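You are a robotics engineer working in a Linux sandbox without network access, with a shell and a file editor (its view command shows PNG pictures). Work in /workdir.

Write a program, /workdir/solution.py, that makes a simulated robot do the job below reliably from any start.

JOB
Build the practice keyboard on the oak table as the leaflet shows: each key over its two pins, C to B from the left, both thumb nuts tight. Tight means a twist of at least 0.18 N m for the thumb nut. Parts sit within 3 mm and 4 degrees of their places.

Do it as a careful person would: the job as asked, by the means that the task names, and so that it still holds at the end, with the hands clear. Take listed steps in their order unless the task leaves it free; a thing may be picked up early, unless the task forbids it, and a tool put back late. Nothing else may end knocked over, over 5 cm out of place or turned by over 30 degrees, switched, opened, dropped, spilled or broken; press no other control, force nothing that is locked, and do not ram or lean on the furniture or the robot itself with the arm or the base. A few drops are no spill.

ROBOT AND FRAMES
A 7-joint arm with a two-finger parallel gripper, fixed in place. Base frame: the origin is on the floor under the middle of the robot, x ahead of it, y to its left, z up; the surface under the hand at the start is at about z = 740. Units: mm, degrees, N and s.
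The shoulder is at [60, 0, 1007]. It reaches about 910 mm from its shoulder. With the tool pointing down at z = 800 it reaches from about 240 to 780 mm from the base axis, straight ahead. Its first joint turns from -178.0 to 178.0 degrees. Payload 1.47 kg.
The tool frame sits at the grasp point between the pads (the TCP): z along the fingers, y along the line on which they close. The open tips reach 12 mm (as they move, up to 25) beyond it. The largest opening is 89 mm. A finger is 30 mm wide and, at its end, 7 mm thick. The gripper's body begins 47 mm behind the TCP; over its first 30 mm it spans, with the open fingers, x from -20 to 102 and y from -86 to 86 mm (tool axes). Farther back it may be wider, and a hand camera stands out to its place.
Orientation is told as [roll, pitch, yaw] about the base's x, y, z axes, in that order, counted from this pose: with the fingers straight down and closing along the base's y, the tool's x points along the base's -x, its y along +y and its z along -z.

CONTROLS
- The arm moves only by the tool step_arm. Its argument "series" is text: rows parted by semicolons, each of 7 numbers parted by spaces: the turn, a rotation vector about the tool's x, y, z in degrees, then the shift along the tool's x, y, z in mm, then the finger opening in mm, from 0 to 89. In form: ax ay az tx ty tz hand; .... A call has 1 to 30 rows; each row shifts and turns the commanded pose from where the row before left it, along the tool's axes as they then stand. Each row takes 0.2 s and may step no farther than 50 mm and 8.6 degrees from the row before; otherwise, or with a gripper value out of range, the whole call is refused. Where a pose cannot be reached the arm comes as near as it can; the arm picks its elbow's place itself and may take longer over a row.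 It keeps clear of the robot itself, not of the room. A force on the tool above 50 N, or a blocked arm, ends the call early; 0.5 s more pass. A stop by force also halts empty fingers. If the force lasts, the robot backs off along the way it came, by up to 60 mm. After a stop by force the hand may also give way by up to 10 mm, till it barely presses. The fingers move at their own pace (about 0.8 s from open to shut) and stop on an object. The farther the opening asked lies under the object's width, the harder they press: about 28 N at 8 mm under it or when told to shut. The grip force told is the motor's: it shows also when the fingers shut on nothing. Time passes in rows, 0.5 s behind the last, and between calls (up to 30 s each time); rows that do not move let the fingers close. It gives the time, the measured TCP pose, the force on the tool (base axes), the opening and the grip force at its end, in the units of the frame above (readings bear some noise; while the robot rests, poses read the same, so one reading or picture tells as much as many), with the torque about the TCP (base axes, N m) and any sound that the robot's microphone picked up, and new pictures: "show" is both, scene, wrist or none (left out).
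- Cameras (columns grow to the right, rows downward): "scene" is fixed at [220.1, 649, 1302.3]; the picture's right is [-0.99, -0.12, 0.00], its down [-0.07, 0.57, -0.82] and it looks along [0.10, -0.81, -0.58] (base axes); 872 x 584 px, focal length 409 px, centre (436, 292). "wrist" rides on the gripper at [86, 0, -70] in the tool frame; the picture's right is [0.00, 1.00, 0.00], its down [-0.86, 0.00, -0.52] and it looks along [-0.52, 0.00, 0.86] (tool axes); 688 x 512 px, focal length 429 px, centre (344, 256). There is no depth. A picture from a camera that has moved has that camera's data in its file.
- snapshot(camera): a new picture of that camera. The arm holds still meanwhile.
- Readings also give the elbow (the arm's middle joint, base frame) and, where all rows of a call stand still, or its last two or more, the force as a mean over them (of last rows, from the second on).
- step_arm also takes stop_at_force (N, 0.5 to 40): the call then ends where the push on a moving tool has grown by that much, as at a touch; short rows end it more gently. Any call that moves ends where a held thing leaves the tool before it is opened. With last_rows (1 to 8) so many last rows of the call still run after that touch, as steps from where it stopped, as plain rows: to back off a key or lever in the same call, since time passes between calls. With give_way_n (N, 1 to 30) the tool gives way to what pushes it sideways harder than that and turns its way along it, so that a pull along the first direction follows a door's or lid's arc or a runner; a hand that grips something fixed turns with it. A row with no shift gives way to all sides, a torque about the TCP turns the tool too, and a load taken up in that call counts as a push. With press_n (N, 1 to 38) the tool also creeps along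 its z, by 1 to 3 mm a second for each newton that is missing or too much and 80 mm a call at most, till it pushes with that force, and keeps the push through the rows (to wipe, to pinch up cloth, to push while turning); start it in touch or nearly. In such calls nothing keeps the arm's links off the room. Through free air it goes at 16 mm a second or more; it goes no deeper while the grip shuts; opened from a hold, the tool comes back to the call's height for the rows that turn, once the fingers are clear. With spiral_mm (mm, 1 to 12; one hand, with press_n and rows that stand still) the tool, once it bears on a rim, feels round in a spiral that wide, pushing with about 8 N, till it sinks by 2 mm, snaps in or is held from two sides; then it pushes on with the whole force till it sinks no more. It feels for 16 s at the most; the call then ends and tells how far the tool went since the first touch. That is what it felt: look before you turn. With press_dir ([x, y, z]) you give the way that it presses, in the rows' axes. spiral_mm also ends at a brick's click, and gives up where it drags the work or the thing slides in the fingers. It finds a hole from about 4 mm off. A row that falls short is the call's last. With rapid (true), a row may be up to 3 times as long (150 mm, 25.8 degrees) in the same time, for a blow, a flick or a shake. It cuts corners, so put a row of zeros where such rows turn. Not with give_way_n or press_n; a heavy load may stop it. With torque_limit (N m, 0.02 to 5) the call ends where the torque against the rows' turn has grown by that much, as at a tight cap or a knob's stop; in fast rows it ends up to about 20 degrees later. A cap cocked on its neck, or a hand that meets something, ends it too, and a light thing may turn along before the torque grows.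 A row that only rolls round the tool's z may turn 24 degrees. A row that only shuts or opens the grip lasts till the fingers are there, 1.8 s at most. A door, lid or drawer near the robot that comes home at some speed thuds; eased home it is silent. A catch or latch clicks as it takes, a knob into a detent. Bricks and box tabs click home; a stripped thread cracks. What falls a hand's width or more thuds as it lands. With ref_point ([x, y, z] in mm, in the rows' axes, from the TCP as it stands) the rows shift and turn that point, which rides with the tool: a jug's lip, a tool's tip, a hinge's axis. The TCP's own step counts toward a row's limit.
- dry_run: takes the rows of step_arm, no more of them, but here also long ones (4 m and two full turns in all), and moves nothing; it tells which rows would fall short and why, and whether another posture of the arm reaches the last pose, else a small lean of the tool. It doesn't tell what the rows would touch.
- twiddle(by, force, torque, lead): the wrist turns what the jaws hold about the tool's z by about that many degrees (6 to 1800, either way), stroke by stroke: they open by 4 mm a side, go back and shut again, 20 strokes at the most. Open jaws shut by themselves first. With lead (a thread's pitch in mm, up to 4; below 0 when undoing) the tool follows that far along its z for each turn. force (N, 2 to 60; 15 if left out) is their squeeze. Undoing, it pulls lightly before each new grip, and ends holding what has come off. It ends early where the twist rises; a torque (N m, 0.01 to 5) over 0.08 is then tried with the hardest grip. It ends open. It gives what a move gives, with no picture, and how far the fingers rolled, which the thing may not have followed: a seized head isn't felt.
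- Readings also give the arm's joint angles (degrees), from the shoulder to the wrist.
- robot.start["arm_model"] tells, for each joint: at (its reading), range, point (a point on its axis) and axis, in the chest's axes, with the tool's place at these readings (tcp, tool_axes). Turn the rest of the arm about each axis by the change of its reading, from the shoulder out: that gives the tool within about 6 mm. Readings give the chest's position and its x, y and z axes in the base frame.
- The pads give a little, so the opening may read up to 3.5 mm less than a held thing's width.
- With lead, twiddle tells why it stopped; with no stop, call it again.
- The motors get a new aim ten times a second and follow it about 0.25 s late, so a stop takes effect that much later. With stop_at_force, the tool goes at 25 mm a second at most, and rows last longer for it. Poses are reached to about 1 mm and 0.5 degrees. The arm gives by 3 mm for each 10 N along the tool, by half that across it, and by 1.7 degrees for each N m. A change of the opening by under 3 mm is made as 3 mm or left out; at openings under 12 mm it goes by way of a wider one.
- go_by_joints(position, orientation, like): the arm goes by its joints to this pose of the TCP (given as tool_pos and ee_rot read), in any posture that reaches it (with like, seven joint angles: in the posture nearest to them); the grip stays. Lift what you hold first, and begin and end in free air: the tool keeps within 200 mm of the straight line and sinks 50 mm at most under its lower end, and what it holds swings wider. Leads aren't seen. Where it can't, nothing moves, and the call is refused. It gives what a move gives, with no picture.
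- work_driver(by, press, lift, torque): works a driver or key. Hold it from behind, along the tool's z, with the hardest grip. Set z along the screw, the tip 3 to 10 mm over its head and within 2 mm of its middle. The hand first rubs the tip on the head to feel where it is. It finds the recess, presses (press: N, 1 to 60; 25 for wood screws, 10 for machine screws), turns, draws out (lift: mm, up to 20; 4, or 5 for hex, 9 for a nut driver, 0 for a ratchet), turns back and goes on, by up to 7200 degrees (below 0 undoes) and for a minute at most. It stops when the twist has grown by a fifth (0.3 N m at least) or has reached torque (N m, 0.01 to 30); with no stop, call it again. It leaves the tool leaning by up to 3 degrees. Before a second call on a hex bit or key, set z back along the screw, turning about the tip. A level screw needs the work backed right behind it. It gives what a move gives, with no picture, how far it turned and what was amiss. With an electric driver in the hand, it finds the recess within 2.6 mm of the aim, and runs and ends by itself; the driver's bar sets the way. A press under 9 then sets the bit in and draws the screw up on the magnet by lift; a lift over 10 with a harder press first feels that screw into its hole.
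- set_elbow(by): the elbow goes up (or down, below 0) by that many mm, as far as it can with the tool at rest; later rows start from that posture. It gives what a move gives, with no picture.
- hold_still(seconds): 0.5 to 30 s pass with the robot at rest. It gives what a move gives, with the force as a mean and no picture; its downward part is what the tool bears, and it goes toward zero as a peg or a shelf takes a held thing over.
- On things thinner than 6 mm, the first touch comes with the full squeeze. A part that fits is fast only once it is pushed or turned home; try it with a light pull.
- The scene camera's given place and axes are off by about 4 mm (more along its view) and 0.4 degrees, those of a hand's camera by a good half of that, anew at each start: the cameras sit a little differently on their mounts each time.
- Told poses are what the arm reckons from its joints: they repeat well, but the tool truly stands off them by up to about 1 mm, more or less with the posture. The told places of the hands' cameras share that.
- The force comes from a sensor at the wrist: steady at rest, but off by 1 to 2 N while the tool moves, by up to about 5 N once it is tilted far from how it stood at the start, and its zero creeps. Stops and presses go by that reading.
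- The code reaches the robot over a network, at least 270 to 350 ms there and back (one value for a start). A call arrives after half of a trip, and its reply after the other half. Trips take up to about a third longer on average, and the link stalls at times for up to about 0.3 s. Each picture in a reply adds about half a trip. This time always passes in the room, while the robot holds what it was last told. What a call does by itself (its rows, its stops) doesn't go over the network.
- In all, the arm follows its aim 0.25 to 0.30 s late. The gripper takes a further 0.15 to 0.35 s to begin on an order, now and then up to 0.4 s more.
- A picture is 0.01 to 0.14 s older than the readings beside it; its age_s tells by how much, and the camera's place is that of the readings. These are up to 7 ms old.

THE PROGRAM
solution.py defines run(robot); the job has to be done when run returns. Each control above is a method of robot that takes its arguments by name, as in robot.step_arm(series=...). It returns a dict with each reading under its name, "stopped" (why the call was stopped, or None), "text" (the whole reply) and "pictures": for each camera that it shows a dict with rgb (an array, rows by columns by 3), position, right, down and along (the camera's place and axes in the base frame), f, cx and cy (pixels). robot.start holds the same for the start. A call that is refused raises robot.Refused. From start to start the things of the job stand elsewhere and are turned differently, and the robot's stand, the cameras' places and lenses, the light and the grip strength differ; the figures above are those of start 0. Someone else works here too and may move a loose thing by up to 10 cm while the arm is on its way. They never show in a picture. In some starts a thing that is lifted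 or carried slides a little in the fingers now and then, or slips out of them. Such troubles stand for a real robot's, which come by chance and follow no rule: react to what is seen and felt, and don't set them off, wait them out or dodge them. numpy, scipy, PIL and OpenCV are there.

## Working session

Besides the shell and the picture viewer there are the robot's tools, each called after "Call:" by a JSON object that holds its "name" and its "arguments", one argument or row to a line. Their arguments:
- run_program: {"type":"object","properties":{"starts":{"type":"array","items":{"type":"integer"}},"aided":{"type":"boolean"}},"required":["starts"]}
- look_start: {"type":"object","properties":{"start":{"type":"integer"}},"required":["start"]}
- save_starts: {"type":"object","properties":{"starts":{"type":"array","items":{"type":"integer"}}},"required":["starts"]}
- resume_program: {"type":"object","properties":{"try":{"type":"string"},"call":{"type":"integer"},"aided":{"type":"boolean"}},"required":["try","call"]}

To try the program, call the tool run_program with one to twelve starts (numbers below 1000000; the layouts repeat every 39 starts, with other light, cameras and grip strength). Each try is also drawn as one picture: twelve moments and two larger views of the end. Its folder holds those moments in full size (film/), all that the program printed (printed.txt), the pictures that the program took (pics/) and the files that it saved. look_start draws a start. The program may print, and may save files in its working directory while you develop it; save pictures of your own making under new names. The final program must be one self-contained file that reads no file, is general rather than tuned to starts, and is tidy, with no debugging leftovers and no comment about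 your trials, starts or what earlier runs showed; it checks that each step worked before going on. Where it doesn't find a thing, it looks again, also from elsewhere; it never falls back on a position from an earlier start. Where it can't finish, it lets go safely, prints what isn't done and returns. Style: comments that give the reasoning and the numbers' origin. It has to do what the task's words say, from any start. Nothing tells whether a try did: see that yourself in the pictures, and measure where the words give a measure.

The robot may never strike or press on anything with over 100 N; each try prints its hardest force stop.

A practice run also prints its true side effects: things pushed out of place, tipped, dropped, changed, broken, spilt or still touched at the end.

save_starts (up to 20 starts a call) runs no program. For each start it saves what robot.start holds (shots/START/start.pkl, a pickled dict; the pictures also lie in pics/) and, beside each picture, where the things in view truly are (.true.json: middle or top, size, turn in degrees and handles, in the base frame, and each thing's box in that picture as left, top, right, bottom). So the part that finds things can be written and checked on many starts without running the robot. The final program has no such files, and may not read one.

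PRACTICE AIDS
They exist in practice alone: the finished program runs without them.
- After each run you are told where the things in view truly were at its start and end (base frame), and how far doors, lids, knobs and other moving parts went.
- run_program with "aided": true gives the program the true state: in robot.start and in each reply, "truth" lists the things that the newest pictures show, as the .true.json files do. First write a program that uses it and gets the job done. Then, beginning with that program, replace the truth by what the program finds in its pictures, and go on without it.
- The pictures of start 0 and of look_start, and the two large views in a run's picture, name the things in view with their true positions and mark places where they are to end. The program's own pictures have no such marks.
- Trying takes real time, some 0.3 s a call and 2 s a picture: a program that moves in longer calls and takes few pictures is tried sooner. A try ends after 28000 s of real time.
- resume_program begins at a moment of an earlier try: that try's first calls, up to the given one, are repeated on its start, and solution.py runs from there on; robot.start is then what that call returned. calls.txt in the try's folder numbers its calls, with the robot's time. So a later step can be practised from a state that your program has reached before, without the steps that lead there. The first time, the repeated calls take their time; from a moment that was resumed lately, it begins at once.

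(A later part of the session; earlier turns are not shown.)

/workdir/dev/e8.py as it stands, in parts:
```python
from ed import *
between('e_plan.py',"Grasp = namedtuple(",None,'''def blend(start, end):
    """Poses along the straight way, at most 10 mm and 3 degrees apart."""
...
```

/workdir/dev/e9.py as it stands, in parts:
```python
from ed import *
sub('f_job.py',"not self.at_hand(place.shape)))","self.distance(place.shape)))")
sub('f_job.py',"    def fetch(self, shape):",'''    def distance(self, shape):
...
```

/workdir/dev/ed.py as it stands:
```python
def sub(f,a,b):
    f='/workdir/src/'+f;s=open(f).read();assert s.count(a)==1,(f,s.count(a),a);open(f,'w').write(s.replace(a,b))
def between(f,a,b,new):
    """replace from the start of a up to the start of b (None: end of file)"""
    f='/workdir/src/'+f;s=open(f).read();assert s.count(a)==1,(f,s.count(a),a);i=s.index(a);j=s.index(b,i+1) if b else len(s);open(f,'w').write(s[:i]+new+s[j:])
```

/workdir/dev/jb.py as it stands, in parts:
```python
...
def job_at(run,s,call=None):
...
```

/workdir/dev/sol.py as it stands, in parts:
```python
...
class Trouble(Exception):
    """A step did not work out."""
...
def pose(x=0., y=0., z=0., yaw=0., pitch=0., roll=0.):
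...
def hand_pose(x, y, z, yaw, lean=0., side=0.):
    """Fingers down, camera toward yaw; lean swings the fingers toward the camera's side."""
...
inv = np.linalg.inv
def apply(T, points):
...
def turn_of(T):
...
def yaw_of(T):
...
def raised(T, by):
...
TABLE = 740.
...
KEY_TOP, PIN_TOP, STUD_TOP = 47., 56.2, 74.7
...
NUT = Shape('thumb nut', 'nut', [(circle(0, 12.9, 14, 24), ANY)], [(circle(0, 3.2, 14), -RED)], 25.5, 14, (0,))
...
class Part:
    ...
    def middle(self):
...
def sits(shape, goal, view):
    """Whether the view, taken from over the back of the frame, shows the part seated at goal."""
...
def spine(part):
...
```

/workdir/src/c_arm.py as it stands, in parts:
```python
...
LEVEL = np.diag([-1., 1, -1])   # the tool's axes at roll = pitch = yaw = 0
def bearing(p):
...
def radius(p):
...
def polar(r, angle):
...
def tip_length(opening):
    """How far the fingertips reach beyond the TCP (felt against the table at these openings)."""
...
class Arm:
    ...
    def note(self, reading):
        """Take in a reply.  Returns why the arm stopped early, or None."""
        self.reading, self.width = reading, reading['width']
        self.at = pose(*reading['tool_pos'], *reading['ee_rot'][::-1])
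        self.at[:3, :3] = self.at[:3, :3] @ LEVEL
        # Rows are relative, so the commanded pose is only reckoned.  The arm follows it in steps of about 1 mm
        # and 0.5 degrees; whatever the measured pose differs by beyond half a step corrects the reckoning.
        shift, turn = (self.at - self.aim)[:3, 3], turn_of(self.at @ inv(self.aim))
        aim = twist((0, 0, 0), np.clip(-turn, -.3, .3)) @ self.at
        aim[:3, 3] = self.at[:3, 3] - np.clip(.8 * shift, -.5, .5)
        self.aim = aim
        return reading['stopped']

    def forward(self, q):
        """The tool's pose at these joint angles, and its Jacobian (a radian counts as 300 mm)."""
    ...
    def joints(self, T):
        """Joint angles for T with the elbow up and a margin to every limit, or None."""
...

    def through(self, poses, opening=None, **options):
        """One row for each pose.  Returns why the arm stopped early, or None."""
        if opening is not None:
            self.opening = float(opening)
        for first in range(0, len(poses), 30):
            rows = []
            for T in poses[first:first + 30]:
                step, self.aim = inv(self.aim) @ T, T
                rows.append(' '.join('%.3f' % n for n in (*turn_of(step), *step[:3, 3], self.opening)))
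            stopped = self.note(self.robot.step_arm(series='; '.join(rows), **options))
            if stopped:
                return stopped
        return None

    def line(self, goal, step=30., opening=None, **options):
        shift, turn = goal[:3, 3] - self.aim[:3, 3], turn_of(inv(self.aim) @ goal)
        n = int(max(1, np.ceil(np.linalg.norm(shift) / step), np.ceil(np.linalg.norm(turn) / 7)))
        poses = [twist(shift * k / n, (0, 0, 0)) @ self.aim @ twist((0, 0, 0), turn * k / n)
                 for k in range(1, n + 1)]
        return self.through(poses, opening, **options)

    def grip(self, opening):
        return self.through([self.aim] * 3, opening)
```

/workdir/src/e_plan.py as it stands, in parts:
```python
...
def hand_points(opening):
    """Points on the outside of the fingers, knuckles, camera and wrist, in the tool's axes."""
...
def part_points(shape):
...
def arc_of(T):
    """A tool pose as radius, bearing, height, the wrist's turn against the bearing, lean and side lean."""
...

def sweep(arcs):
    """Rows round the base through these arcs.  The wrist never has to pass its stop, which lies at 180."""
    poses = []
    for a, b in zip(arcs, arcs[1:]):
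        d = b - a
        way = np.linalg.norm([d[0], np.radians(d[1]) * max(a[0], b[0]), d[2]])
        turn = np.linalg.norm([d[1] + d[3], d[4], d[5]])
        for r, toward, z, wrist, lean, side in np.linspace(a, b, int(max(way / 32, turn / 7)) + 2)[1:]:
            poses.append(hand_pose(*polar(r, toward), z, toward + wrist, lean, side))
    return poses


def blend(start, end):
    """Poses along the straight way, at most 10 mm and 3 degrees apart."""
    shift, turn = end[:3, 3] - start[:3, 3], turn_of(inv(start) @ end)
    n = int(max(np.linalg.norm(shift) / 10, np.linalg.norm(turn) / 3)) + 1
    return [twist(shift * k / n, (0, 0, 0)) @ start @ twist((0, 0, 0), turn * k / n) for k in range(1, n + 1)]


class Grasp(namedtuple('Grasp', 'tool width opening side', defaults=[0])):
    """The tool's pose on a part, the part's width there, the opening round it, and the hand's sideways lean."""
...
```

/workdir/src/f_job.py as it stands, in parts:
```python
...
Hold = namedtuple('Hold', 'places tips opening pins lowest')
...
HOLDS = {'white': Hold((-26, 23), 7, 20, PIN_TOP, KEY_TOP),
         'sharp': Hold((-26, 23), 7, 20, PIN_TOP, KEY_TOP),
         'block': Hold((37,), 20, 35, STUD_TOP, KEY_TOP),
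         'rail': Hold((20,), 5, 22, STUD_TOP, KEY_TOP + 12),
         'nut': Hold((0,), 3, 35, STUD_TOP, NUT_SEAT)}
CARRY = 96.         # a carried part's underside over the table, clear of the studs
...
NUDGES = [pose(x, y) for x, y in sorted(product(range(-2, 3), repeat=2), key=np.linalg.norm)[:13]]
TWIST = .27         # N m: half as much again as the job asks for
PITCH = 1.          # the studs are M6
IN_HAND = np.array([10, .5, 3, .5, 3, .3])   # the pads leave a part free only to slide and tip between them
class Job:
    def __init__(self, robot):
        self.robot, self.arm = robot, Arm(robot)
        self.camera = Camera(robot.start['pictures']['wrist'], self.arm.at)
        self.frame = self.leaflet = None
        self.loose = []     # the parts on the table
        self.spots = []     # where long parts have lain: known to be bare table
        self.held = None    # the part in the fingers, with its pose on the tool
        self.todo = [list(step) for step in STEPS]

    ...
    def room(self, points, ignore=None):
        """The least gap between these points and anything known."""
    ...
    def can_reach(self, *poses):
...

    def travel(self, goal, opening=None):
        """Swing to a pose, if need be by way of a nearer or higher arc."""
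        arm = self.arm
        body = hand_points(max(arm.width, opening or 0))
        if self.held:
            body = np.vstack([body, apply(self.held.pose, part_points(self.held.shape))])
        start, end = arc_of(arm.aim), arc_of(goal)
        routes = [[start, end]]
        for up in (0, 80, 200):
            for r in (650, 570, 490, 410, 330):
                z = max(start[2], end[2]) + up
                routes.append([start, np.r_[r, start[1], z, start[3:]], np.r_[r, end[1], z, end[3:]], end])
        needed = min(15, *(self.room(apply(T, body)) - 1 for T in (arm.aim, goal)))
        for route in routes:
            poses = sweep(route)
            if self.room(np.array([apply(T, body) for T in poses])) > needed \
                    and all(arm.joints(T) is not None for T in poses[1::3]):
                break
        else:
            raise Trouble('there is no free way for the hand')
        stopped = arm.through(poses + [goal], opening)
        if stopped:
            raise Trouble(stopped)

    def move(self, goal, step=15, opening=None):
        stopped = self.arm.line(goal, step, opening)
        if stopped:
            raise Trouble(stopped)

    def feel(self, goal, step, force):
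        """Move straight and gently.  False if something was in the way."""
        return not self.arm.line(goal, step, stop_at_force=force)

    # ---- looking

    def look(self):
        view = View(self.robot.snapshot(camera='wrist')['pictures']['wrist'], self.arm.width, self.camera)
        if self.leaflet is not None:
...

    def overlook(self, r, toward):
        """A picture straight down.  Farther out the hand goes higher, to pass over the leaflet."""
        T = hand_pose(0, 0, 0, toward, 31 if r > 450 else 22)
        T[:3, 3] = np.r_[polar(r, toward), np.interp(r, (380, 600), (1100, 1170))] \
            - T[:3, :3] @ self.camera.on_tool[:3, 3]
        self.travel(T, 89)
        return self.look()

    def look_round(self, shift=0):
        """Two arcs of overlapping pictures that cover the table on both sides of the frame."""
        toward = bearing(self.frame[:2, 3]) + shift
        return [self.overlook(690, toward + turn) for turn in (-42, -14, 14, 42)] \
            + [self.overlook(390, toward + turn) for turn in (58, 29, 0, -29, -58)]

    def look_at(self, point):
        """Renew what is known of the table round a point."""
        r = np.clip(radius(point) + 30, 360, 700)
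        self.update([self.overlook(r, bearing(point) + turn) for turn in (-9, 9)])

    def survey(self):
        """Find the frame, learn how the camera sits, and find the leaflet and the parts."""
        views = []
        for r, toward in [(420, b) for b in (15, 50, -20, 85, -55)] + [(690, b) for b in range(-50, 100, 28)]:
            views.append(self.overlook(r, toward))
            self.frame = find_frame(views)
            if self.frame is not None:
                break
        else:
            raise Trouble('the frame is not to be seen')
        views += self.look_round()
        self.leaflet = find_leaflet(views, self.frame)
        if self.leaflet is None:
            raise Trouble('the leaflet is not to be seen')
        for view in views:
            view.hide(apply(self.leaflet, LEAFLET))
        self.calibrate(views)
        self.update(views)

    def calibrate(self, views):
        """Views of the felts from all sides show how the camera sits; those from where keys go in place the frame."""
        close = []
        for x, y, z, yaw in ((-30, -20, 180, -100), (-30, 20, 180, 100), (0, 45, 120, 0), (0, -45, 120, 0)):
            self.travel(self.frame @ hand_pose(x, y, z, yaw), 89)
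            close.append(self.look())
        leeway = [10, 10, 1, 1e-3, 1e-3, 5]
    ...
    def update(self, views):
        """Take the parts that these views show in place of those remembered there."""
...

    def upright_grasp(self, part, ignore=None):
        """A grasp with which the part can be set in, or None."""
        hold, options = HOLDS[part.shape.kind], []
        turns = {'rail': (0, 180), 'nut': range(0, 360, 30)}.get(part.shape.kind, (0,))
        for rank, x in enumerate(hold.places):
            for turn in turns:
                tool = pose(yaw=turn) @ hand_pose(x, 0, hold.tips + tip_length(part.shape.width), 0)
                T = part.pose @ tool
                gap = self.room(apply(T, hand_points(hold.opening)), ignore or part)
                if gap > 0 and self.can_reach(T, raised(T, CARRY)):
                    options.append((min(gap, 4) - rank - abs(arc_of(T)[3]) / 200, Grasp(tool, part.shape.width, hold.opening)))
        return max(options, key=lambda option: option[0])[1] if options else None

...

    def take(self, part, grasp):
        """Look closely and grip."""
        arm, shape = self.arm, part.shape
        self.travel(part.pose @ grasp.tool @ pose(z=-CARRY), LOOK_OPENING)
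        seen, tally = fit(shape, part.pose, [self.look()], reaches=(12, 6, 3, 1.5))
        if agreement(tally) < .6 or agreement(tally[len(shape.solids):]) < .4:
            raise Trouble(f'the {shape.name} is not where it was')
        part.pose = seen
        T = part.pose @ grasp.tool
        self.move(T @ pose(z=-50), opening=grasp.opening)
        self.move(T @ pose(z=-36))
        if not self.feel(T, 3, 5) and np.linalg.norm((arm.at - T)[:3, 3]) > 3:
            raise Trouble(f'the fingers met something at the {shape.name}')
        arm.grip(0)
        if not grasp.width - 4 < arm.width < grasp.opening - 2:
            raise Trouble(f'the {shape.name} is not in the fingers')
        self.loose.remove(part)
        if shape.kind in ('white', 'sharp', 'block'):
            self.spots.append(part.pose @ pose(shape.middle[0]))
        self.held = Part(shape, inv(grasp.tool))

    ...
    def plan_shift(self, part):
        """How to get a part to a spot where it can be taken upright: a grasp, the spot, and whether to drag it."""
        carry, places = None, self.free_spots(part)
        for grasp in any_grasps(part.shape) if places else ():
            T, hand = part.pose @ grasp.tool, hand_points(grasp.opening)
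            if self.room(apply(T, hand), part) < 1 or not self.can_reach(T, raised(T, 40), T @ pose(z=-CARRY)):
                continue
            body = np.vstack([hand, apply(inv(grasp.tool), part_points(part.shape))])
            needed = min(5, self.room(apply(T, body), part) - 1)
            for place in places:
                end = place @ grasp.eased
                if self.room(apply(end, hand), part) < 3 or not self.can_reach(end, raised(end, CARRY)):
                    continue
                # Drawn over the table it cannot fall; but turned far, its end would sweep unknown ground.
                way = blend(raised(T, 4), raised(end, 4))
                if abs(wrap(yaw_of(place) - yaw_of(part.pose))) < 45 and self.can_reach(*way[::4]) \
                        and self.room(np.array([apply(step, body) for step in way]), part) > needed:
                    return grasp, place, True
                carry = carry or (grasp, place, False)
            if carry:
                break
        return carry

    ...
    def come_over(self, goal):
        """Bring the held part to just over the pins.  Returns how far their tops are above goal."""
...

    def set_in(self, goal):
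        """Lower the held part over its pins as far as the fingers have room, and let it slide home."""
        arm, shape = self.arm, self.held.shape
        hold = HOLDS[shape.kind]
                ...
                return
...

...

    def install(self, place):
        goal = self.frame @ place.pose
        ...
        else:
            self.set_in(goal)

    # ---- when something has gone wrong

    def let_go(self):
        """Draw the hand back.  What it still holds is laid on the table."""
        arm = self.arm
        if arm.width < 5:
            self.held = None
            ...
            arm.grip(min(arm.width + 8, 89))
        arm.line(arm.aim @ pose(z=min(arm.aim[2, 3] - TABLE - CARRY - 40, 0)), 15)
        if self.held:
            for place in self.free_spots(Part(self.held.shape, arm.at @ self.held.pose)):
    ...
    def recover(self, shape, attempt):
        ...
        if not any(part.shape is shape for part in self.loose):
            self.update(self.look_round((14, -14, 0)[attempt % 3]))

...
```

```bash
cd /workdir/dev; cat > /tmp/e.py <<'E'
from ed import *
between('c_arm.py','    def through(self','    def line(self','''    def order(self, control, **arguments):
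        """Use one of the robot's controls.  Returns why the arm stopped early, or None."""
        try:
            return self.note(getattr(self.robot, control)(**arguments))
        except self.robot.Refused as refusal:
            self.aim = self.at
            raise Trouble(refusal) from None

    def swing(self, T, angles):
        """Go by the joints.  Unlike rows, this keeps the elbow up and brings the wrist back from its stops."""
        self.aim = T
        orientation = Rotation.from_matrix(T[:3, :3] @ LEVEL).as_euler('xyz', degrees=True)
        return self.order('go_by_joints', position=T[:3, 3].tolist(), orientation=orientation.tolist(),
                          like=angles.tolist())

    def through(self, poses, opening=None, **options):
        """One row for each pose."""
        if opening is not None:
            self.opening = float(opening)
        for first in range(0, len(poses), 30):
            rows = []
            for T in poses[first:first + 30]:
                step, self.aim = inv(self.aim) @ T, T
                rows.append(' '.join('%.3f' % n for n in (*turn_of(step), *step[:3, 3], self.opening)))
            stopped = self.order('step_arm', series='; '.join(rows), **options)
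            if stopped:
                return stopped
        return None

''')
sub('c_arm.py',"self.reading, self.width = reading, reading['width']","self.width, self.angles = reading['width'], np.array(reading['joint angles'])")
sub('c_arm.py',"""        return self.through([self.aim] * 3, opening)
""","""        return self.through([self.aim] * 3, opening)

    def spiral(self):
        \"\"\"Feel round for the hole, and go down it as far as 3 N will take the part.\"\"\"
        return self.through([self.aim] * 2, press_n=3, spiral_mm=3)
""")
between('e_plan.py','def sweep(arcs)','def blend','''def stages(arcs):
    """The poses at these arcs.  A swing must stay within 200 mm of its chord, so a long one is made in two."""
    return [hand_pose(*polar(r, toward), z, toward + wrist, lean, side) for a, b in zip(arcs, arcs[1:])
            for r, toward, z, wrist, lean, side in np.linspace(a, b, int(abs(b[1] - a[1]) / 75) + 2)[1:]]


''')
between('f_job.py','    def travel(self','    def feel(self','''    def travel(self, goal, opening=None):
        """Swing to a pose, if need be by way of a higher or nearer arc."""
        arm = self.arm
        if opening is not None and abs(arm.width - opening) > 3:
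            arm.grip(opening)
        body = hand_points(arm.width)
        if self.held:
            body = np.vstack([body, apply(self.held.pose, part_points(self.held.shape))])
        start, end = arc_of(arm.aim), arc_of(goal)
        start[3] = np.clip(start[3], -165, 165)
        routes = [[start, end]] + [[start, (start + end) / 2 + [0, 0, up, 0, 0, 0], end] for up in (0, 30)]
        for up, r in product((10, 80, 200), (650, 570, 490, 410, 330)):
            z = max(start[2], end[2]) + up
            routes.append([start, np.r_[r, start[1], z, start[3:]], np.r_[r, end[1], z, end[3:]], end])
        ends = np.array([apply(T, body) for T in (arm.forward(arm.angles)[0], goal)])
        for route in routes:
            poses = stages(route)
            angles = [arm.joints(T) for T in poses]
            if any(q is None for q in angles):
                continue
            way = np.array([apply(arm.forward(q)[0], body) for a, b in zip([arm.angles] + angles, angles)
                            for q in np.linspace(a, b, int(abs(b - a).max() / 2) + 2)])
            if self.room(way) > min(14, self.room(ends) - 1) and way[..., 2].min() > ends[..., 2].min() - 10:
                break
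        else:
            raise Trouble('there is no free way for the hand')
        for T, q in zip(poses, angles):
            self.arrive(T, arm.swing(T, q))

    def arrive(self, goal, stopped):
        if stopped or np.linalg.norm((self.arm.at - goal)[:3, 3]) > 8:
            raise Trouble(stopped or 'the arm has fallen short')

    def move(self, goal, step=15, opening=None):
        self.arrive(goal, self.arm.line(goal, step, opening))

''')
between('f_job.py','    def overlook(self','    def look_at(self','''    def overlook(self, r, toward):
        """A picture straight down from r.  Farther out the hand goes higher, to pass over the leaflet."""
        T = hand_pose(0, 0, 0, toward, np.interp(r, (400, 450, 700, 790), (22, 31, 31, 50)))
        T[:3, 3] = np.r_[polar(r, toward), np.interp(r, (380, 600), (1100, 1170))] \\
            - T[:3, :3] @ self.camera.on_tool[:3, 3]
        self.travel(T, 89)
        return self.look()

    def look_round(self, attempt=0):
        """Two arcs of overlapping pictures that cover the table on both sides of the frame."""
        shift, near, far = ((0, 390, 690), (12, 480, 780), (-12, 340, 600))[attempt % 3]
        toward = bearing(self.frame[:2, 3]) + shift
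        return [self.overlook(far, toward + turn) for turn in (-42, -14, 14, 42)] \\
            + [self.overlook(near, toward + turn) for turn in (58, 29, 0, -29, -58)]

''')
sub('f_job.py',"r = np.clip(radius(point) + 30, 360, 700)","r = np.clip(radius(point) + 30, 360, 780)")
sub('f_job.py',"""        self.calibrate(views)
        self.update(views)
""","""        self.calibrate(views)
        self.update(views)
        if self.missing():
            self.update(views + self.look_round(1))

    def missing(self):
        \"\"\"How many parts of each shape are still needed and not known to lie on the table.\"\"\"
        return Counter(place.shape for step in self.todo for place in step) - Counter(p.shape for p in self.loose)
""")
between('f_job.py','    def upright_grasp(self','    def take(self','''    def clearance(self, T, opening, part):
        """The room for the fingers round a part; 3 mm less for each time that they have met something there."""
        bumps = sum(np.linalg.norm((T - bump)[:3, 3]) < 10 and abs(T[:3, 1] @ bump[:3, 1]) > .95 for bump in self.bumps)
        return min(self.room(apply(T, hand_points(opening)), part), 10) - 3 * bumps

    def upright_grasp(self, part, ignore=None):
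        """A grasp with which the part can be set in, or None."""
        hold, width, options = HOLDS[part.shape.kind], part.shape.width, []
        turns = {'rail': (0, 180), 'nut': range(0, 360, 30)}.get(part.shape.kind, (0,))
        for (rank, x), turn in product(enumerate(hold.places), turns):
            tool = pose(yaw=turn) @ hand_pose(x, 0, hold.tips + tip_length(width), 0)
            T = part.pose @ tool
            gap = self.clearance(T, hold.opening, ignore or part)
            if gap > -.5 and self.can_reach(T, raised(T, CARRY)):
                # Close beside a neighbour the fingers open 3 mm less.
                grasp = Grasp(tool, width, hold.opening - 3 * (gap < 3))
                options.append((min(gap, 5) - rank - abs(arc_of(T)[3]) / 200, grasp))
        return max(options, key=lambda option: option[0])[1] if options else None

    def free_spots(self, part):
        """Poses in which the part can lie on the table and be taken upright with reach to spare, the nearest first."""
        places = [spot @ pose(yaw=turn) @ pose(-part.shape.middle[0]) for spot in self.spots for turn in (0, 180)]
        places = [T for T in places if self.room(apply(T, part_points(part.shape)), part) > 3
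                  and all(self.upright_grasp(Part(part.shape, pose(x) @ T), part) for x in (0, 8))]
        return sorted(places, key=lambda T: np.linalg.norm(spine(Part(part.shape, T)) - spine(part)))

''')
sub('f_job.py',"""            raise Trouble(f'the fingers met something at the {shape.name}')
""","""            self.bumps.append(T)
            raise Trouble(f'the fingers met something at the {shape.name}')
""")
sub('f_job.py',"if not grasp.width - 4 < arm.width < grasp.opening - 2:","if not grasp.width - 4 < arm.width < max(grasp.width + 3, grasp.opening - 2):")
sub('f_job.py',"if self.room(apply(T, hand), part) < 1 or not self.can_reach(","if self.clearance(T, grasp.opening, part) < 1 or not self.can_reach(")
sub('f_job.py',"""        self.held = None    # the part in""","""        self.bumps = []     # tool poses at which the fingers have met something
        self.held = None    # the part in""")
between('f_job.py','    def set_in(self','    def install(self','''    def lower(self, T, height, above):
        """Lower the held part from over its pins till the tool is that far above T.  False if it stays on them."""
        arm = self.arm
        if self.feel(raised(T, max(height - 4, above)), 1, 3) and self.feel(raised(T, above), 2, 3.5):
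            return True
        # A stud can stop a part twice: at its tip and at the end of its thread.  Keys would tip in the fingers.
        for _ in range(3 if self.held.shape.kind in ('block', 'rail', 'nut') else 0):
            if arm.at[2, 3] < T[2, 3] + above + 1.5:
                break
            arm.spiral()
        return arm.at[2, 3] < T[2, 3] + above + 1.5

    def touch(self, top):
        """Press the shut fingers on what is under them.  Returns how far above this height they are stopped."""
        arm = self.arm
        T = raised(arm.aim, top + tip_length(0) - arm.aim[2, 3])
        self.move(raised(T, 30))
        arm.grip(0)
        self.move(raised(T, 20))
        self.feel(raised(T, -6), 2, 6)
        stand = arm.at[2, 3] - T[2, 3]
        self.move(raised(T, 30))
        return stand

    def seated(self, shape, goal):
        """Check a part that has just been left: a key by sight, the others by a push on their top."""
        if shape.kind in ('block', 'rail'):
            return abs(self.touch(goal[2, 3] + shape.height)) < 3
        self.move(raised(self.arm.aim, 25))
        self.move(raised(self.arm.aim, 35), opening=89)
        return sits(shape, goal, self.look())

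    def set_in(self, goal):
        """Lower the held part over its pins as far as the fingers have room, and let it slide home."""
        arm, shape = self.arm, self.held.shape
        hold = HOLDS[shape.kind]
        for nudge in NUDGES:
            height = self.come_over(nudge @ goal)
            T = nudge @ goal @ inv(self.held.pose)
            x, _, z = apply(inv(self.frame) @ T, hand_points(arm.width)).T
            # Where the part has slid, the fingers may come down over a row of pins.
            over_pins = np.minimum(abs(x), abs(x - 47)) < 5
            above = max((np.where(over_pins, max(PIN_TOP, hold.lowest), hold.lowest) + 1.5 - z).max(), .5)
            if not self.lower(T, height, above):
                continue
            T = raised(arm.aim, T[2, 3] + above - arm.aim[2, 3])
            arm.through([T] * 3, hold.opening - 2)
            self.held = None
            if self.seated(shape, goal):
                return
            # If it has stuck on the way down, the fingers can take it again where they left it.
            arm.grip(hold.opening - 2)
            self.move(raised(T, 25))
            self.feel(T, 2, 3)
            arm.grip(0)
            if arm.width < shape.width - 4:
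                if shape.kind in ('white', 'sharp'):   # it lies lower than the fingertips, so it is down after all
                    return
                raise Trouble(f'the {shape.name} does not sit right and cannot be taken again')
            self.held = Part(shape, inv(T) @ raised(goal, 5))
            self.move(raised(T, 25), 5)
        raise Trouble(f'the {shape.name} does not go over its pins')

    def start_nut(self, goal):
        """Set the held nut on its stud, whose tip enters it by 5 mm before the thread bites."""
        for nudge in NUDGES:
            height = self.come_over(nudge @ goal)
            if self.lower(nudge @ goal @ inv(self.held.pose), height, height - 4):
                self.feel(raised(self.arm.aim, -5), 1, 4)
                self.arm.grip(HOLDS['nut'].opening)
                nut, self.held = self.arm.at @ self.held.pose, None
                return nut
        raise Trouble('the thumb nut does not go on its stud')

    def tighten(self, nut, seat):
        """Screw a nut down, in runs of strokes; three are usual.  A weak grip is asked for less at the end."""
        arm, over = self.arm, HOLDS['nut'].tips + tip_length(NUT.width)
        for torque in [TWIST] * 6 + [LEAST_TWIST] * 2:
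            self.move(hand_pose(*nut[:2, 3], max(arm.aim[2, 3], seat + over), yaw_of(arm.aim)))
            stopped = arm.order('twiddle', by=1800, force=15, torque=torque, lead=PITCH)
            if arm.width < NUT.width:
                raise Trouble('the thumb nut is no longer on its stud')
            if 'torque asked' in (stopped or ''):
                break
        else:
            raise Trouble('the thumb nut does not come tight')
        if self.touch(seat + NUT.height) > 2.5:
            raise Trouble('the thumb nut has jammed on its way down')

''')
sub('f_job.py',"""            self.set_in(goal)

""","""            self.set_in(goal)
        self.rise()

    def rise(self):
        \"\"\"Draw the hand back along its fingers till it is clear of everything on the table.\"\"\"
        self.arm.line(self.arm.aim @ pose(z=min(self.arm.aim[2, 3] - TABLE - CARRY - 30, 0)), 15)

""")
sub('f_job.py',"        arm.line(arm.aim @ pose(z=min(arm.aim[2, 3] - TABLE - CARRY - 40, 0)), 15)\n","        self.rise()\n")
sub('f_job.py',"self.update(self.look_round((14, -14, 0)[attempt % 3]))","self.update(self.look_round(attempt))")
sub('f_job.py',"TWIST = .27         # N m: half as much again as the job asks for\n","TWIST, LEAST_TWIST = .27, .21   # N m: the job asks for 0.18\n")
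sub('f_job.py',"'rail': Hold((20,), 5, 22,","'rail': Hold((20,), 6, 22,")
E
python /tmp/e.py 2>&1 || PYTHONPATH=. python /tmp/e.py; python mk.py trace.py; python - <<'E'
from jb import *
j=job_at(17,45)
for r in (340,390,480,600,690,740,780,800):
    T = hand_pose(0, 0, 0, 20, np.interp(r, (400, 450, 700, 790), (22, 31, 31, 50)))
    T[:3, 3] = np.r_[polar(r, 20), np.interp(r, (380, 600), (1100, 1170))]- T[:3, :3] @ j.camera.on_tool[:3, 3]
    print(r,T[:3,3].round(),j.arm.joints(T))
E
```

```text
Traceback (most recent call last):
  File "/tmp/e.py", line 1, in <module>
    from ed import *
ModuleNotFoundError: No module named 'ed'
340 [ 329.   98. 1003.] [ 2.00468467e+01 -5.99970434e+01  0.00000000e+00  1.61986696e+02
 -2.84986265e-02  5.60049171e+01  5.68383455e-02]
390 [ 376.  115. 1006.] [ 2.00374298e+01 -4.61711790e+01  0.00000000e+00  1.55616702e+02
 -2.57437311e-02  4.85498038e+01  4.85590996e-02]
480 [ 476.  152. 1028.] [ 2.00268090e+01 -2.75606284e+01  0.00000000e+00  1.45275356e+02
 -3.31946873e-02  3.12806185e+01  4.74070178e-02]
600 [ 588.  193. 1066.] [ 2.00216999e+01 -5.31087340e+00  0.00000000e+00  1.18735039e+02
 -2.28277874e-02  3.55712222e+01  3.33141395e-02]
690 [ 673.  223. 1066.] [ 2.00187425e+01  1.19204938e+01  0.00000000e+00  9.80718616e+01
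 -1.71892459e-02  3.90027357e+01  2.60102546e-02]
740 [ 735.  246. 1062.] [ 2.00165283e+01  2.14648316e+01  0.00000000e+00  9.05278028e+01
 -2.23993874e-02  2.85576177e+01  2.96881820e-02]
780 [ 788.  265. 1060.] [ 2.00142405e+01  3.07378482e+01  0.00000000e+00  8.23752683e+01
 -3.10174772e-02  1.89933601e+01  3.70175513e-02]
800 [ 810.  273. 1059.] [ 2.00136364e+01  3.56947918e+01  0.00000000e+00  7.59542797e+01
 -3.12711137e-02  1.83462244e+01  3.69888728e-02]
```

Call:
{"name": "run_program", "arguments": {
  "starts": [45,72,2,5,53,8,10,13,15,16]
}}

```text
start 45: the program ran to its end; ended at 53 s after 37 calls; force stops 0; side effects: none; picture: runs/020_start45/film.png
truly, at the start (base frame, mm): red dot key middle [159.0, 576.0, 749.0], turned -130.0 degrees; orange dot key middle [349.0, 802.0, 749.0], turned -127.0 degrees; yellow dot key middle [51.0, 477.0, 749.0], turned 36.0 degrees; green dot key middle [207.0, 595.0, 749.0], turned 45.0 degrees; blue dot key middle [131.0, 477.0, 749.0], turned 45.0 degrees; purple dot key middle [276.0, 651.0, 749.0], turned 30.0 degrees; pink dot key middle [163.0, 509.0, 749.0], turned 45.0 degrees; sharp key middle [451.0, 50.0, 755.0], turned -137.0 degrees; sharp key middle [487.0, 104.0, 755.0], turned -132.0 degrees; sharp key middle [531.0, 118.0, 755.0], turned -140.0 degrees; sharp key middle [534.0, 168.0, 755.0], turned -134.0 degrees; sharp key middle [592.0, 186.0, 755.0], turned 42.0 degrees; end block middle [628.0, 216.0, 756.0], turned -133.0 degrees; end block middle [697.0, 264.0, 756.0], turned -134.0 degrees; key rail middle [255.0, 291.0, 747.0], turned -43.0 degrees; thumb nut middle [582.0, -1.0, 747.0], turned -16.0 degrees
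truly, at the end (base frame, mm): red dot key middle [159.0, 576.0, 749.0], turned -130.0 degrees; orange dot key middle [349.0, 802.0, 749.0], turned -127.0 degrees; yellow dot key middle [51.0, 477.0, 749.0], turned 36.0 degrees; green dot key middle [207.0, 595.0, 749.0], turned 45.0 degrees; blue dot key middle [131.0, 477.0, 749.0], turned 45.0 degrees; purple dot key middle [276.0, 651.0, 749.0], turned 30.0 degrees; pink dot key middle [163.0, 509.0, 749.0], turned 45.0 degrees; sharp key middle [451.0, 50.0, 755.0], turned -137.0 degrees; sharp key middle [487.0, 104.0, 755.0], turned -132.0 degrees; sharp key middle [531.0, 118.0, 755.0], turned -140.0 degrees; sharp key middle [534.0, 168.0, 755.0], turned -134.0 degrees; sharp key middle [592.0, 186.0, 755.0], turned 42.0 degrees; end block middle [628.0, 216.0, 756.0], turned -133.0 degrees; end block middle [697.0, 264.0, 756.0], turned -134.0 degrees; key rail middle [255.0, 291.0, 747.0], turned -43.0 degrees; thumb nut middle [582.0, -1.0, 747.0], turned -16.0 degrees
it found no way there; nothing moved

start 72: the program ran to its end; ended at 1262 s after 545 calls; force stops 0; side effects: none; picture: runs/020_start72/film.png
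truly, at the start (base frame, mm): red dot key middle [235.0, 568.0, 749.0], turned -134.0 degrees; orange dot key middle [355.0, 789.0, 749.0], turned -144.0 degrees; yellow dot key middle [170.0, 425.0, 749.0], turned 43.0 degrees; green dot key middle [307.0, 570.0, 749.0], turned 48.0 degrees; blue dot key middle [180.0, 490.0, 749.0], turned 47.0 degrees; purple dot key middle [341.0, 649.0, 749.0], turned 57.0 degrees; pink dot key middle [243.0, 491.0, 749.0], turned 45.0 degrees; sharp key middle [560.0, 37.0, 755.0], turned -135.0 degrees; sharp key middle [549.0, 108.0, 755.0], turned -138.0 degrees; sharp key middle [587.0, 135.0, 755.0], turned -141.0 degrees; sharp key middle [627.0, 167.0, 755.0], turned -135.0 degrees; sharp key middle [640.0, 196.0, 755.0], turned -136.0 degrees; end block middle [713.0, 184.0, 756.0], turned -136.0 degrees; end block middle [839.0, 384.0, 756.0], turned 147.0 degrees; key rail middle [380.0, 217.0, 747.0], turned -46.0 degrees; thumb nut middle [629.0, -80.0, 747.0], turned -134.0 degrees
truly, at the end (base frame, mm): red dot key middle [429.0, 416.0, 778.0], turned -45.0 degrees; orange dot key middle [445.0, 399.0, 778.0], turned -45.0 degrees; yellow dot key middle [462.0, 383.0, 778.0], turned -46.0 degrees; green dot key middle [479.0, 366.0, 778.0], turned -45.0 degrees; blue dot key middle [495.0, 350.0, 778.0], turned -45.0 degrees; purple dot key middle [512.0, 333.0, 778.0], turned -46.0 degrees; pink dot key middle [529.0, 317.0, 778.0], turned -45.0 degrees; sharp key middle [474.0, 408.0, 784.0], turned -45.0 degrees; sharp key middle [454.0, 427.0, 784.0], turned -46.0 degrees; sharp key middle [503.0, 378.0, 784.0], turned -45.0 degrees; sharp key middle [522.0, 359.0, 784.0], turned -46.0 degrees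; sharp key middle [541.0, 340.0, 784.0], turned -45.0 degrees; end block middle [411.0, 436.0, 773.0], turned -45.0 degrees; end block middle [548.0, 297.0, 773.0], turned -45.0 degrees; key rail middle [485.0, 373.0, 796.0], turned 135.0 degrees; thumb nut middle [416.0, 442.0, 810.0], turned -96.0 degrees

start 2: the program ran to its end; ended at 1064 s after 426 calls; force stops 0; side effects: none; picture: runs/020_start2/film.png
truly, at the start (base frame, mm): red dot key middle [189.0, 546.0, 749.0], turned 42.0 degrees; orange dot key middle [398.0, 609.0, 749.0], turned 46.0 degrees; yellow dot key middle [99.0, 444.0, 749.0], turned 44.0 degrees; green dot key middle [202.0, 617.0, 749.0], turned 51.0 degrees; blue dot key middle [139.0, 469.0, 749.0], turned 45.0 degrees; purple dot key middle [277.0, 657.0, 749.0], turned 40.0 degrees; pink dot key middle [163.0, 509.0, 749.0], turned 45.0 degrees; sharp key middle [451.0, 63.0, 755.0], turned -134.0 degrees; sharp key middle [480.0, 99.0, 755.0], turned -131.0 degrees; sharp key middle [522.0, 133.0, 755.0], turned -140.0 degrees; sharp key middle [544.0, 169.0, 755.0], turned -135.0 degrees; sharp key middle [590.0, 183.0, 755.0], turned -140.0 degrees; end block middle [630.0, 222.0, 756.0], turned -132.0 degrees; end block middle [715.0, 247.0, 756.0], turned 40.0 degrees; key rail middle [295.0, 237.0, 747.0], turned -41.0 degrees; thumb nut middle [576.0, -27.0, 747.0], turned -107.0 degrees
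truly, at the end (base frame, mm): red dot key middle [358.0, 416.0, 778.0], turned -46.0 degrees; orange dot key middle [375.0, 399.0, 778.0], turned -45.0 degrees; yellow dot key middle [392.0, 383.0, 778.0], turned -45.0 degrees; green dot key middle [408.0, 366.0, 778.0], turned -45.0 degrees; blue dot key middle [424.0, 350.0, 778.0], turned -45.0 degrees; purple dot key middle [441.0, 333.0, 778.0], turned -45.0 degrees; pink dot key middle [458.0, 316.0, 778.0], turned -45.0 degrees; sharp key middle [383.0, 427.0, 784.0], turned -46.0 degrees; sharp key middle [402.0, 407.0, 784.0], turned -45.0 degrees; sharp key middle [432.0, 378.0, 784.0], turned -46.0 degrees; sharp key middle [451.0, 359.0, 784.0], turned -46.0 degrees; sharp key middle [470.0, 340.0, 784.0], turned -46.0 degrees; end block middle [339.0, 436.0, 773.0], turned -45.0 degrees; end block middle [477.0, 298.0, 773.0], turned -45.0 degrees; key rail middle [415.0, 372.0, 796.0], turned -45.0 degrees; thumb nut middle [345.0, 441.0, 810.0], turned -74.0 degrees

start 5: the program ran to its end; ended at 23 s after 17 calls; force stops 0; side effects: none; picture: runs/020_start5/film.png
truly, at the start (base frame, mm): red dot key middle [469.0, 267.0, 749.0], turned 2.0 degrees; orange dot key middle [638.0, 253.0, 749.0], turned -3.0 degrees; yellow dot key middle [327.0, 278.0, 749.0], turned 0.0 degrees; green dot key middle [523.0, 242.0, 749.0], turned 1.0 degrees; blue dot key middle [380.0, 240.0, 749.0], turned 0.0 degrees; purple dot key middle [590.0, 266.0, 749.0], turned 0.0 degrees; pink dot key middle [425.0, 245.0, 749.0], turned 0.0 degrees; sharp key middle [311.0, -270.0, 755.0], turned -177.0 degrees; sharp key middle [363.0, -293.0, 755.0], turned 177.0 degrees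; sharp key middle [421.0, -302.0, 755.0], turned 0.0 degrees; sharp key middle [456.0, -267.0, 755.0], turned -176.0 degrees; sharp key middle [492.0, -276.0, 755.0], turned -180.0 degrees; end block middle [531.0, -298.0, 756.0], turned 180.0 degrees; end block middle [672.0, -301.0, 756.0], turned 165.0 degrees; key rail middle [331.0, -32.0, 747.0], turned -85.0 degrees; thumb nut middle [386.0, -438.0, 747.0], turned -73.0 degrees
truly, at the end (base frame, mm): red dot key middle [469.0, 267.0, 749.0], turned 2.0 degrees; orange dot key middle [638.0, 253.0, 749.0], turned -3.0 degrees; yellow dot key middle [327.0, 278.0, 749.0], turned 0.0 degrees; green dot key middle [523.0, 242.0, 749.0], turned 1.0 degrees; blue dot key middle [380.0, 240.0, 749.0], turned 0.0 degrees; purple dot key middle [590.0, 266.0, 749.0], turned 0.0 degrees; pink dot key middle [425.0, 245.0, 749.0], turned 0.0 degrees; sharp key middle [311.0, -270.0, 755.0], turned -177.0 degrees; sharp key middle [363.0, -293.0, 755.0], turned 177.0 degrees; sharp key middle [421.0, -302.0, 755.0], turned 0.0 degrees; sharp key middle [456.0, -267.0, 755.0], turned -176.0 degrees; sharp key middle [492.0, -276.0, 755.0], turned -180.0 degrees; end block middle [531.0, -298.0, 756.0], turned 180.0 degrees; end block middle [672.0, -301.0, 756.0], turned 165.0 degrees; key rail middle [331.0, -32.0, 747.0], turned -85.0 degrees; thumb nut middle [386.0, -438.0, 747.0], turned -73.0 degrees
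it found no way there; nothing moved

start 53: the program ran to its end; ended at 1232 s after 485 calls; force stops 0; side effects: none; picture: runs/020_start53/film.png
truly, at the start (base frame, mm): red dot key middle [203.0, 535.0, 749.0], turned 43.0 degrees; orange dot key middle [378.0, 766.0, 749.0], turned -92.0 degrees; yellow dot key middle [120.0, 414.0, 749.0], turned 47.0 degrees; green dot key middle [227.0, 578.0, 749.0], turned 45.0 degrees; blue dot key middle [119.0, 487.0, 749.0], turned 48.0 degrees; purple dot key middle [265.0, 654.0, 749.0], turned 42.0 degrees; pink dot key middle [177.0, 498.0, 749.0], turned 44.0 degrees; sharp key middle [484.0, 52.0, 755.0], turned -133.0 degrees; sharp key middle [501.0, 90.0, 755.0], turned -133.0 degrees; sharp key middle [510.0, 137.0, 755.0], turned -138.0 degrees; sharp key middle [567.0, 143.0, 755.0], turned -139.0 degrees; sharp key middle [582.0, 207.0, 755.0], turned -134.0 degrees; end block middle [636.0, 205.0, 756.0], turned -135.0 degrees; end block middle [742.0, 265.0, 756.0], turned 33.0 degrees; key rail middle [299.0, 218.0, 747.0], turned -48.0 degrees; thumb nut middle [612.0, -2.0, 747.0], turned -47.0 degrees
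truly, at the end (base frame, mm): red dot key middle [359.0, 416.0, 778.0], turned -45.0 degrees; orange dot key middle [375.0, 399.0, 778.0], turned -45.0 degrees; yellow dot key middle [391.0, 383.0, 778.0], turned -45.0 degrees; green dot key middle [408.0, 366.0, 778.0], turned -45.0 degrees; blue dot key middle [425.0, 350.0, 778.0], turned -46.0 degrees; purple dot key middle [441.0, 333.0, 778.0], turned -45.0 degrees; pink dot key middle [458.0, 317.0, 778.0], turned -46.0 degrees; sharp key middle [383.0, 427.0, 784.0], turned -46.0 degrees; sharp key middle [403.0, 408.0, 784.0], turned -45.0 degrees; sharp key middle [432.0, 378.0, 784.0], turned -46.0 degrees; sharp key middle [451.0, 359.0, 784.0], turned -45.0 degrees; sharp key middle [470.0, 340.0, 784.0], turned -45.0 degrees; end block middle [340.0, 435.0, 773.0], turned -45.0 degrees; end block middle [477.0, 297.0, 773.0], turned -45.0 degrees; key rail middle [415.0, 373.0, 796.0], turned -45.0 degrees; thumb nut middle [345.0, 442.0, 810.0], turned -17.0 degrees

start 8: the program ran to its end; ended at 1068 s after 427 calls; force stops 0; side effects: none; picture: runs/020_start8/film.png
truly, at the start (base frame, mm): red dot key middle [177.0, 566.0, 749.0], turned 49.0 degrees; orange dot key middle [293.0, 668.0, 749.0], turned 42.0 degrees; yellow dot key middle [88.0, 445.0, 749.0], turned 46.0 degrees; green dot key middle [245.0, 588.0, 749.0], turned 44.0 degrees; blue dot key middle [124.0, 491.0, 749.0], turned 46.0 degrees; purple dot key middle [275.0, 622.0, 749.0], turned 45.0 degrees; pink dot key middle [163.0, 509.0, 749.0], turned 45.0 degrees; sharp key middle [488.0, 43.0, 755.0], turned 42.0 degrees; sharp key middle [489.0, 95.0, 755.0], turned -138.0 degrees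; sharp key middle [533.0, 111.0, 755.0], turned -135.0 degrees; sharp key middle [547.0, 151.0, 755.0], turned -136.0 degrees; sharp key middle [563.0, 187.0, 755.0], turned -137.0 degrees; end block middle [634.0, 193.0, 756.0], turned -137.0 degrees; end block middle [691.0, 253.0, 756.0], turned -144.0 degrees; key rail middle [305.0, 206.0, 747.0], turned -49.0 degrees; thumb nut middle [595.0, -43.0, 747.0], turned 138.0 degrees
truly, at the end (base frame, mm): red dot key middle [359.0, 416.0, 778.0], turned -45.0 degrees; orange dot key middle [376.0, 400.0, 778.0], turned -45.0 degrees; yellow dot key middle [392.0, 383.0, 778.0], turned -45.0 degrees; green dot key middle [408.0, 367.0, 778.0], turned -45.0 degrees; blue dot key middle [425.0, 350.0, 778.0], turned -46.0 degrees; purple dot key middle [442.0, 333.0, 778.0], turned -45.0 degrees; pink dot key middle [458.0, 317.0, 778.0], turned -46.0 degrees; sharp key middle [383.0, 427.0, 784.0], turned -45.0 degrees; sharp key middle [403.0, 408.0, 784.0], turned -45.0 degrees; sharp key middle [432.0, 378.0, 784.0], turned -46.0 degrees; sharp key middle [451.0, 359.0, 784.0], turned -46.0 degrees; sharp key middle [470.0, 340.0, 784.0], turned -45.0 degrees; end block middle [340.0, 436.0, 773.0], turned -45.0 degrees; end block middle [478.0, 298.0, 773.0], turned -45.0 degrees; key rail middle [416.0, 373.0, 796.0], turned -45.0 degrees; thumb nut middle [346.0, 442.0, 810.0], turned 168.0 degrees

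start 10: the program ran to its end; ended at 816 s after 512 calls; force stops 0; side effects: none; picture: runs/020_start10/film.png
truly, at the start (base frame, mm): red dot key middle [180.0, 576.0, 749.0], turned 45.0 degrees; orange dot key middle [299.0, 658.0, 749.0], turned 45.0 degrees; yellow dot key middle [86.0, 430.0, 749.0], turned 44.0 degrees; green dot key middle [241.0, 591.0, 749.0], turned 47.0 degrees; blue dot key middle [113.0, 488.0, 749.0], turned 42.0 degrees; purple dot key middle [261.0, 637.0, 749.0], turned 44.0 degrees; pink dot key middle [148.0, 525.0, 749.0], turned 43.0 degrees; sharp key middle [452.0, 65.0, 755.0], turned -127.0 degrees; sharp key middle [515.0, 82.0, 755.0], turned -136.0 degrees; sharp key middle [524.0, 122.0, 755.0], turned -135.0 degrees; sharp key middle [546.0, 158.0, 755.0], turned -135.0 degrees; sharp key middle [569.0, 201.0, 755.0], turned -145.0 degrees; end block middle [664.0, 194.0, 756.0], turned -134.0 degrees; end block middle [692.0, 259.0, 756.0], turned -136.0 degrees; key rail middle [269.0, 234.0, 747.0], turned -46.0 degrees; thumb nut middle [605.0, -21.0, 747.0], turned 53.0 degrees
truly, at the end (base frame, mm): red dot key middle [359.0, 417.0, 778.0], turned -45.0 degrees; orange dot key middle [375.0, 400.0, 778.0], turned -45.0 degrees; yellow dot key middle [392.0, 383.0, 778.0], turned -45.0 degrees; green dot key middle [409.0, 367.0, 778.0], turned -45.0 degrees; blue dot key middle [425.0, 350.0, 778.0], turned -45.0 degrees; purple dot key middle [442.0, 333.0, 778.0], turned -45.0 degrees; pink dot key middle [459.0, 317.0, 778.0], turned -45.0 degrees; sharp key middle [383.0, 427.0, 784.0], turned -46.0 degrees; sharp key middle [403.0, 407.0, 784.0], turned -45.0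 degrees; sharp key middle [432.0, 378.0, 784.0], turned -46.0 degrees; sharp key middle [451.0, 359.0, 784.0], turned -46.0 degrees; sharp key middle [470.0, 340.0, 784.0], turned -45.0 degrees; end block middle [340.0, 436.0, 773.0], turned -45.0 degrees; end block middle [479.0, 297.0, 773.0], turned -45.0 degrees; key rail middle [256.0, 224.0, 747.0], turned -43.0 degrees; thumb nut middle [605.0, -21.0, 747.0], turned 53.0 degrees
no key rail lies ready

start 13: the program ran to its end; ended at 18 s after 13 calls; force stops 0; side effects: none; picture: runs/020_start13/film.png
truly, at the start (base frame, mm): red dot key middle [142.0, 619.0, 749.0], turned 48.0 degrees; orange dot key middle [336.0, 805.0, 749.0], turned 155.0 degrees; yellow dot key middle [34.0, 498.0, 749.0], turned 45.0 degrees; green dot key middle [142.0, 688.0, 749.0], turned 47.0 degrees; blue dot key middle [59.0, 547.0, 749.0], turned 44.0 degrees; purple dot key middle [207.0, 698.0, 749.0], turned 42.0 degrees; pink dot key middle [86.0, 606.0, 749.0], turned 47.0 degrees; sharp key middle [394.0, 128.0, 755.0], turned -145.0 degrees; sharp key middle [427.0, 164.0, 755.0], turned -137.0 degrees; sharp key middle [453.0, 195.0, 755.0], turned -130.0 degrees; sharp key middle [485.0, 236.0, 755.0], turned -134.0 degrees; sharp key middle [518.0, 252.0, 755.0], turned -133.0 degrees; end block middle [551.0, 281.0, 756.0], turned -137.0 degrees; end block middle [631.0, 362.0, 756.0], turned -129.0 degrees; key rail middle [225.0, 297.0, 747.0], turned -48.0 degrees; thumb nut middle [525.0, 66.0, 747.0], turned -134.0 degrees
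truly, at the end (base frame, mm): red dot key middle [142.0, 619.0, 749.0], turned 48.0 degrees; orange dot key middle [336.0, 805.0, 749.0], turned 155.0 degrees; yellow dot key middle [34.0, 498.0, 749.0], turned 45.0 degrees; green dot key middle [142.0, 688.0, 749.0], turned 47.0 degrees; blue dot key middle [59.0, 547.0, 749.0], turned 44.0 degrees; purple dot key middle [207.0, 698.0, 749.0], turned 42.0 degrees; pink dot key middle [86.0, 606.0, 749.0], turned 47.0 degrees; sharp key middle [394.0, 128.0, 755.0], turned -145.0 degrees; sharp key middle [427.0, 164.0, 755.0], turned -137.0 degrees; sharp key middle [453.0, 195.0, 755.0], turned -130.0 degrees; sharp key middle [485.0, 236.0, 755.0], turned -134.0 degrees; sharp key middle [518.0, 252.0, 755.0], turned -133.0 degrees; end block middle [551.0, 281.0, 756.0], turned -137.0 degrees; end block middle [631.0, 362.0, 756.0], turned -129.0 degrees; key rail middle [225.0, 297.0, 747.0], turned -48.0 degrees; thumb nut middle [525.0, 66.0, 747.0], turned -134.0 degrees
it found no way there; nothing moved

start 15: the program ran to its end; ended at 1301 s after 505 calls; force stops 0; side effects: none; picture: runs/020_start15/film.png
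truly, at the start (base frame, mm): red dot key middle [169.0, 597.0, 749.0], turned 43.0 degrees; orange dot key middle [326.0, 820.0, 749.0], turned -178.0 degrees; yellow dot key middle [35.0, 472.0, 749.0], turned 41.0 degrees; green dot key middle [208.0, 625.0, 749.0], turned 45.0 degrees; blue dot key middle [78.0, 511.0, 749.0], turned 47.0 degrees; purple dot key middle [250.0, 668.0, 749.0], turned 38.0 degrees; pink dot key middle [114.0, 573.0, 749.0], turned 47.0 degrees; sharp key middle [425.0, 72.0, 755.0], turned -137.0 degrees; sharp key middle [488.0, 98.0, 755.0], turned -128.0 degrees; sharp key middle [478.0, 178.0, 755.0], turned -133.0 degrees; sharp key middle [541.0, 176.0, 755.0], turned 46.0 degrees; sharp key middle [550.0, 221.0, 755.0], turned -133.0 degrees; end block middle [595.0, 250.0, 756.0], turned -137.0 degrees; end block middle [669.0, 270.0, 756.0], turned 53.0 degrees; key rail middle [261.0, 262.0, 747.0], turned -48.0 degrees; thumb nut middle [526.0, -27.0, 747.0], turned 114.0 degrees
truly, at the end (base frame, mm): red dot key middle [324.0, 452.0, 778.0], turned -45.0 degrees; orange dot key middle [340.0, 435.0, 778.0], turned -45.0 degrees; yellow dot key middle [356.0, 418.0, 778.0], turned -45.0 degrees; green dot key middle [373.0, 401.0, 778.0], turned -45.0 degrees; blue dot key middle [390.0, 385.0, 778.0], turned -46.0 degrees; purple dot key middle [407.0, 368.0, 778.0], turned -45.0 degrees; pink dot key middle [423.0, 352.0, 778.0], turned -45.0 degrees; sharp key middle [348.0, 463.0, 784.0], turned -45.0 degrees; sharp key middle [368.0, 443.0, 784.0], turned -45.0 degrees; sharp key middle [397.0, 413.0, 784.0], turned -45.0 degrees; sharp key middle [416.0, 394.0, 784.0], turned -46.0 degrees; sharp key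 middle [435.0, 375.0, 784.0], turned -45.0 degrees; end block middle [305.0, 471.0, 773.0], turned -45.0 degrees; end block middle [443.0, 332.0, 773.0], turned -45.0 degrees; key rail middle [380.0, 408.0, 796.0], turned 135.0 degrees; thumb nut middle [311.0, 477.0, 810.0], turned 154.0 degrees

start 16: the program ran to its end; ended at 26 s after 19 calls; force stops 0; side effects: none; picture: runs/020_start16/film.png
truly, at the start (base frame, mm): red dot key middle [485.0, 326.0, 749.0], turned 1.0 degrees; orange dot key middle [639.0, 345.0, 749.0], turned -2.0 degrees; yellow dot key middle [319.0, 378.0, 749.0], turned 4.0 degrees; green dot key middle [532.0, 351.0, 749.0], turned 0.0 degrees; blue dot key middle [370.0, 374.0, 749.0], turned -1.0 degrees; purple dot key middle [586.0, 346.0, 749.0], turned 3.0 degrees; pink dot key middle [424.0, 391.0, 749.0], turned -2.0 degrees; sharp key middle [299.0, -154.0, 755.0], turned -178.0 degrees; sharp key middle [336.0, -155.0, 755.0], turned -176.0 degrees; sharp key middle [398.0, -192.0, 755.0], turned 169.0 degrees; sharp key middle [454.0, -195.0, 755.0], turned 179.0 degrees; sharp key middle [493.0, -191.0, 755.0], turned 176.0 degrees; end block middle [542.0, -224.0, 756.0], turned -177.0 degrees; end block middle [601.0, -227.0, 756.0], turned 180.0 degrees; key rail middle [313.0, 81.0, 747.0], turned 86.0 degrees; thumb nut middle [307.0, -347.0, 747.0], turned -80.0 degrees
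truly, at the end (base frame, mm): red dot key middle [485.0, 326.0, 749.0], turned 1.0 degrees; orange dot key middle [639.0, 345.0, 749.0], turned -2.0 degrees; yellow dot key middle [319.0, 378.0, 749.0], turned 4.0 degrees; green dot key middle [532.0, 351.0, 749.0], turned 0.0 degrees; blue dot key middle [370.0, 374.0, 749.0], turned -1.0 degrees; purple dot key middle [586.0, 346.0, 749.0], turned 3.0 degrees; pink dot key middle [424.0, 391.0, 749.0], turned -2.0 degrees; sharp key middle [299.0, -154.0, 755.0], turned -178.0 degrees; sharp key middle [336.0, -155.0, 755.0], turned -176.0 degrees; sharp key middle [398.0, -192.0, 755.0], turned 169.0 degrees; sharp key middle [454.0, -195.0, 755.0], turned 179.0 degrees; sharp key middle [493.0, -191.0, 755.0], turned 176.0 degrees; end block middle [542.0, -224.0, 756.0], turned -177.0 degrees; end block middle [601.0, -227.0, 756.0], turned 180.0 degrees; key rail middle [313.0, 81.0, 747.0], turned 86.0 degrees; thumb nut middle [307.0, -347.0, 747.0], turned -80.0 degrees
it found no way there; nothing moved
```

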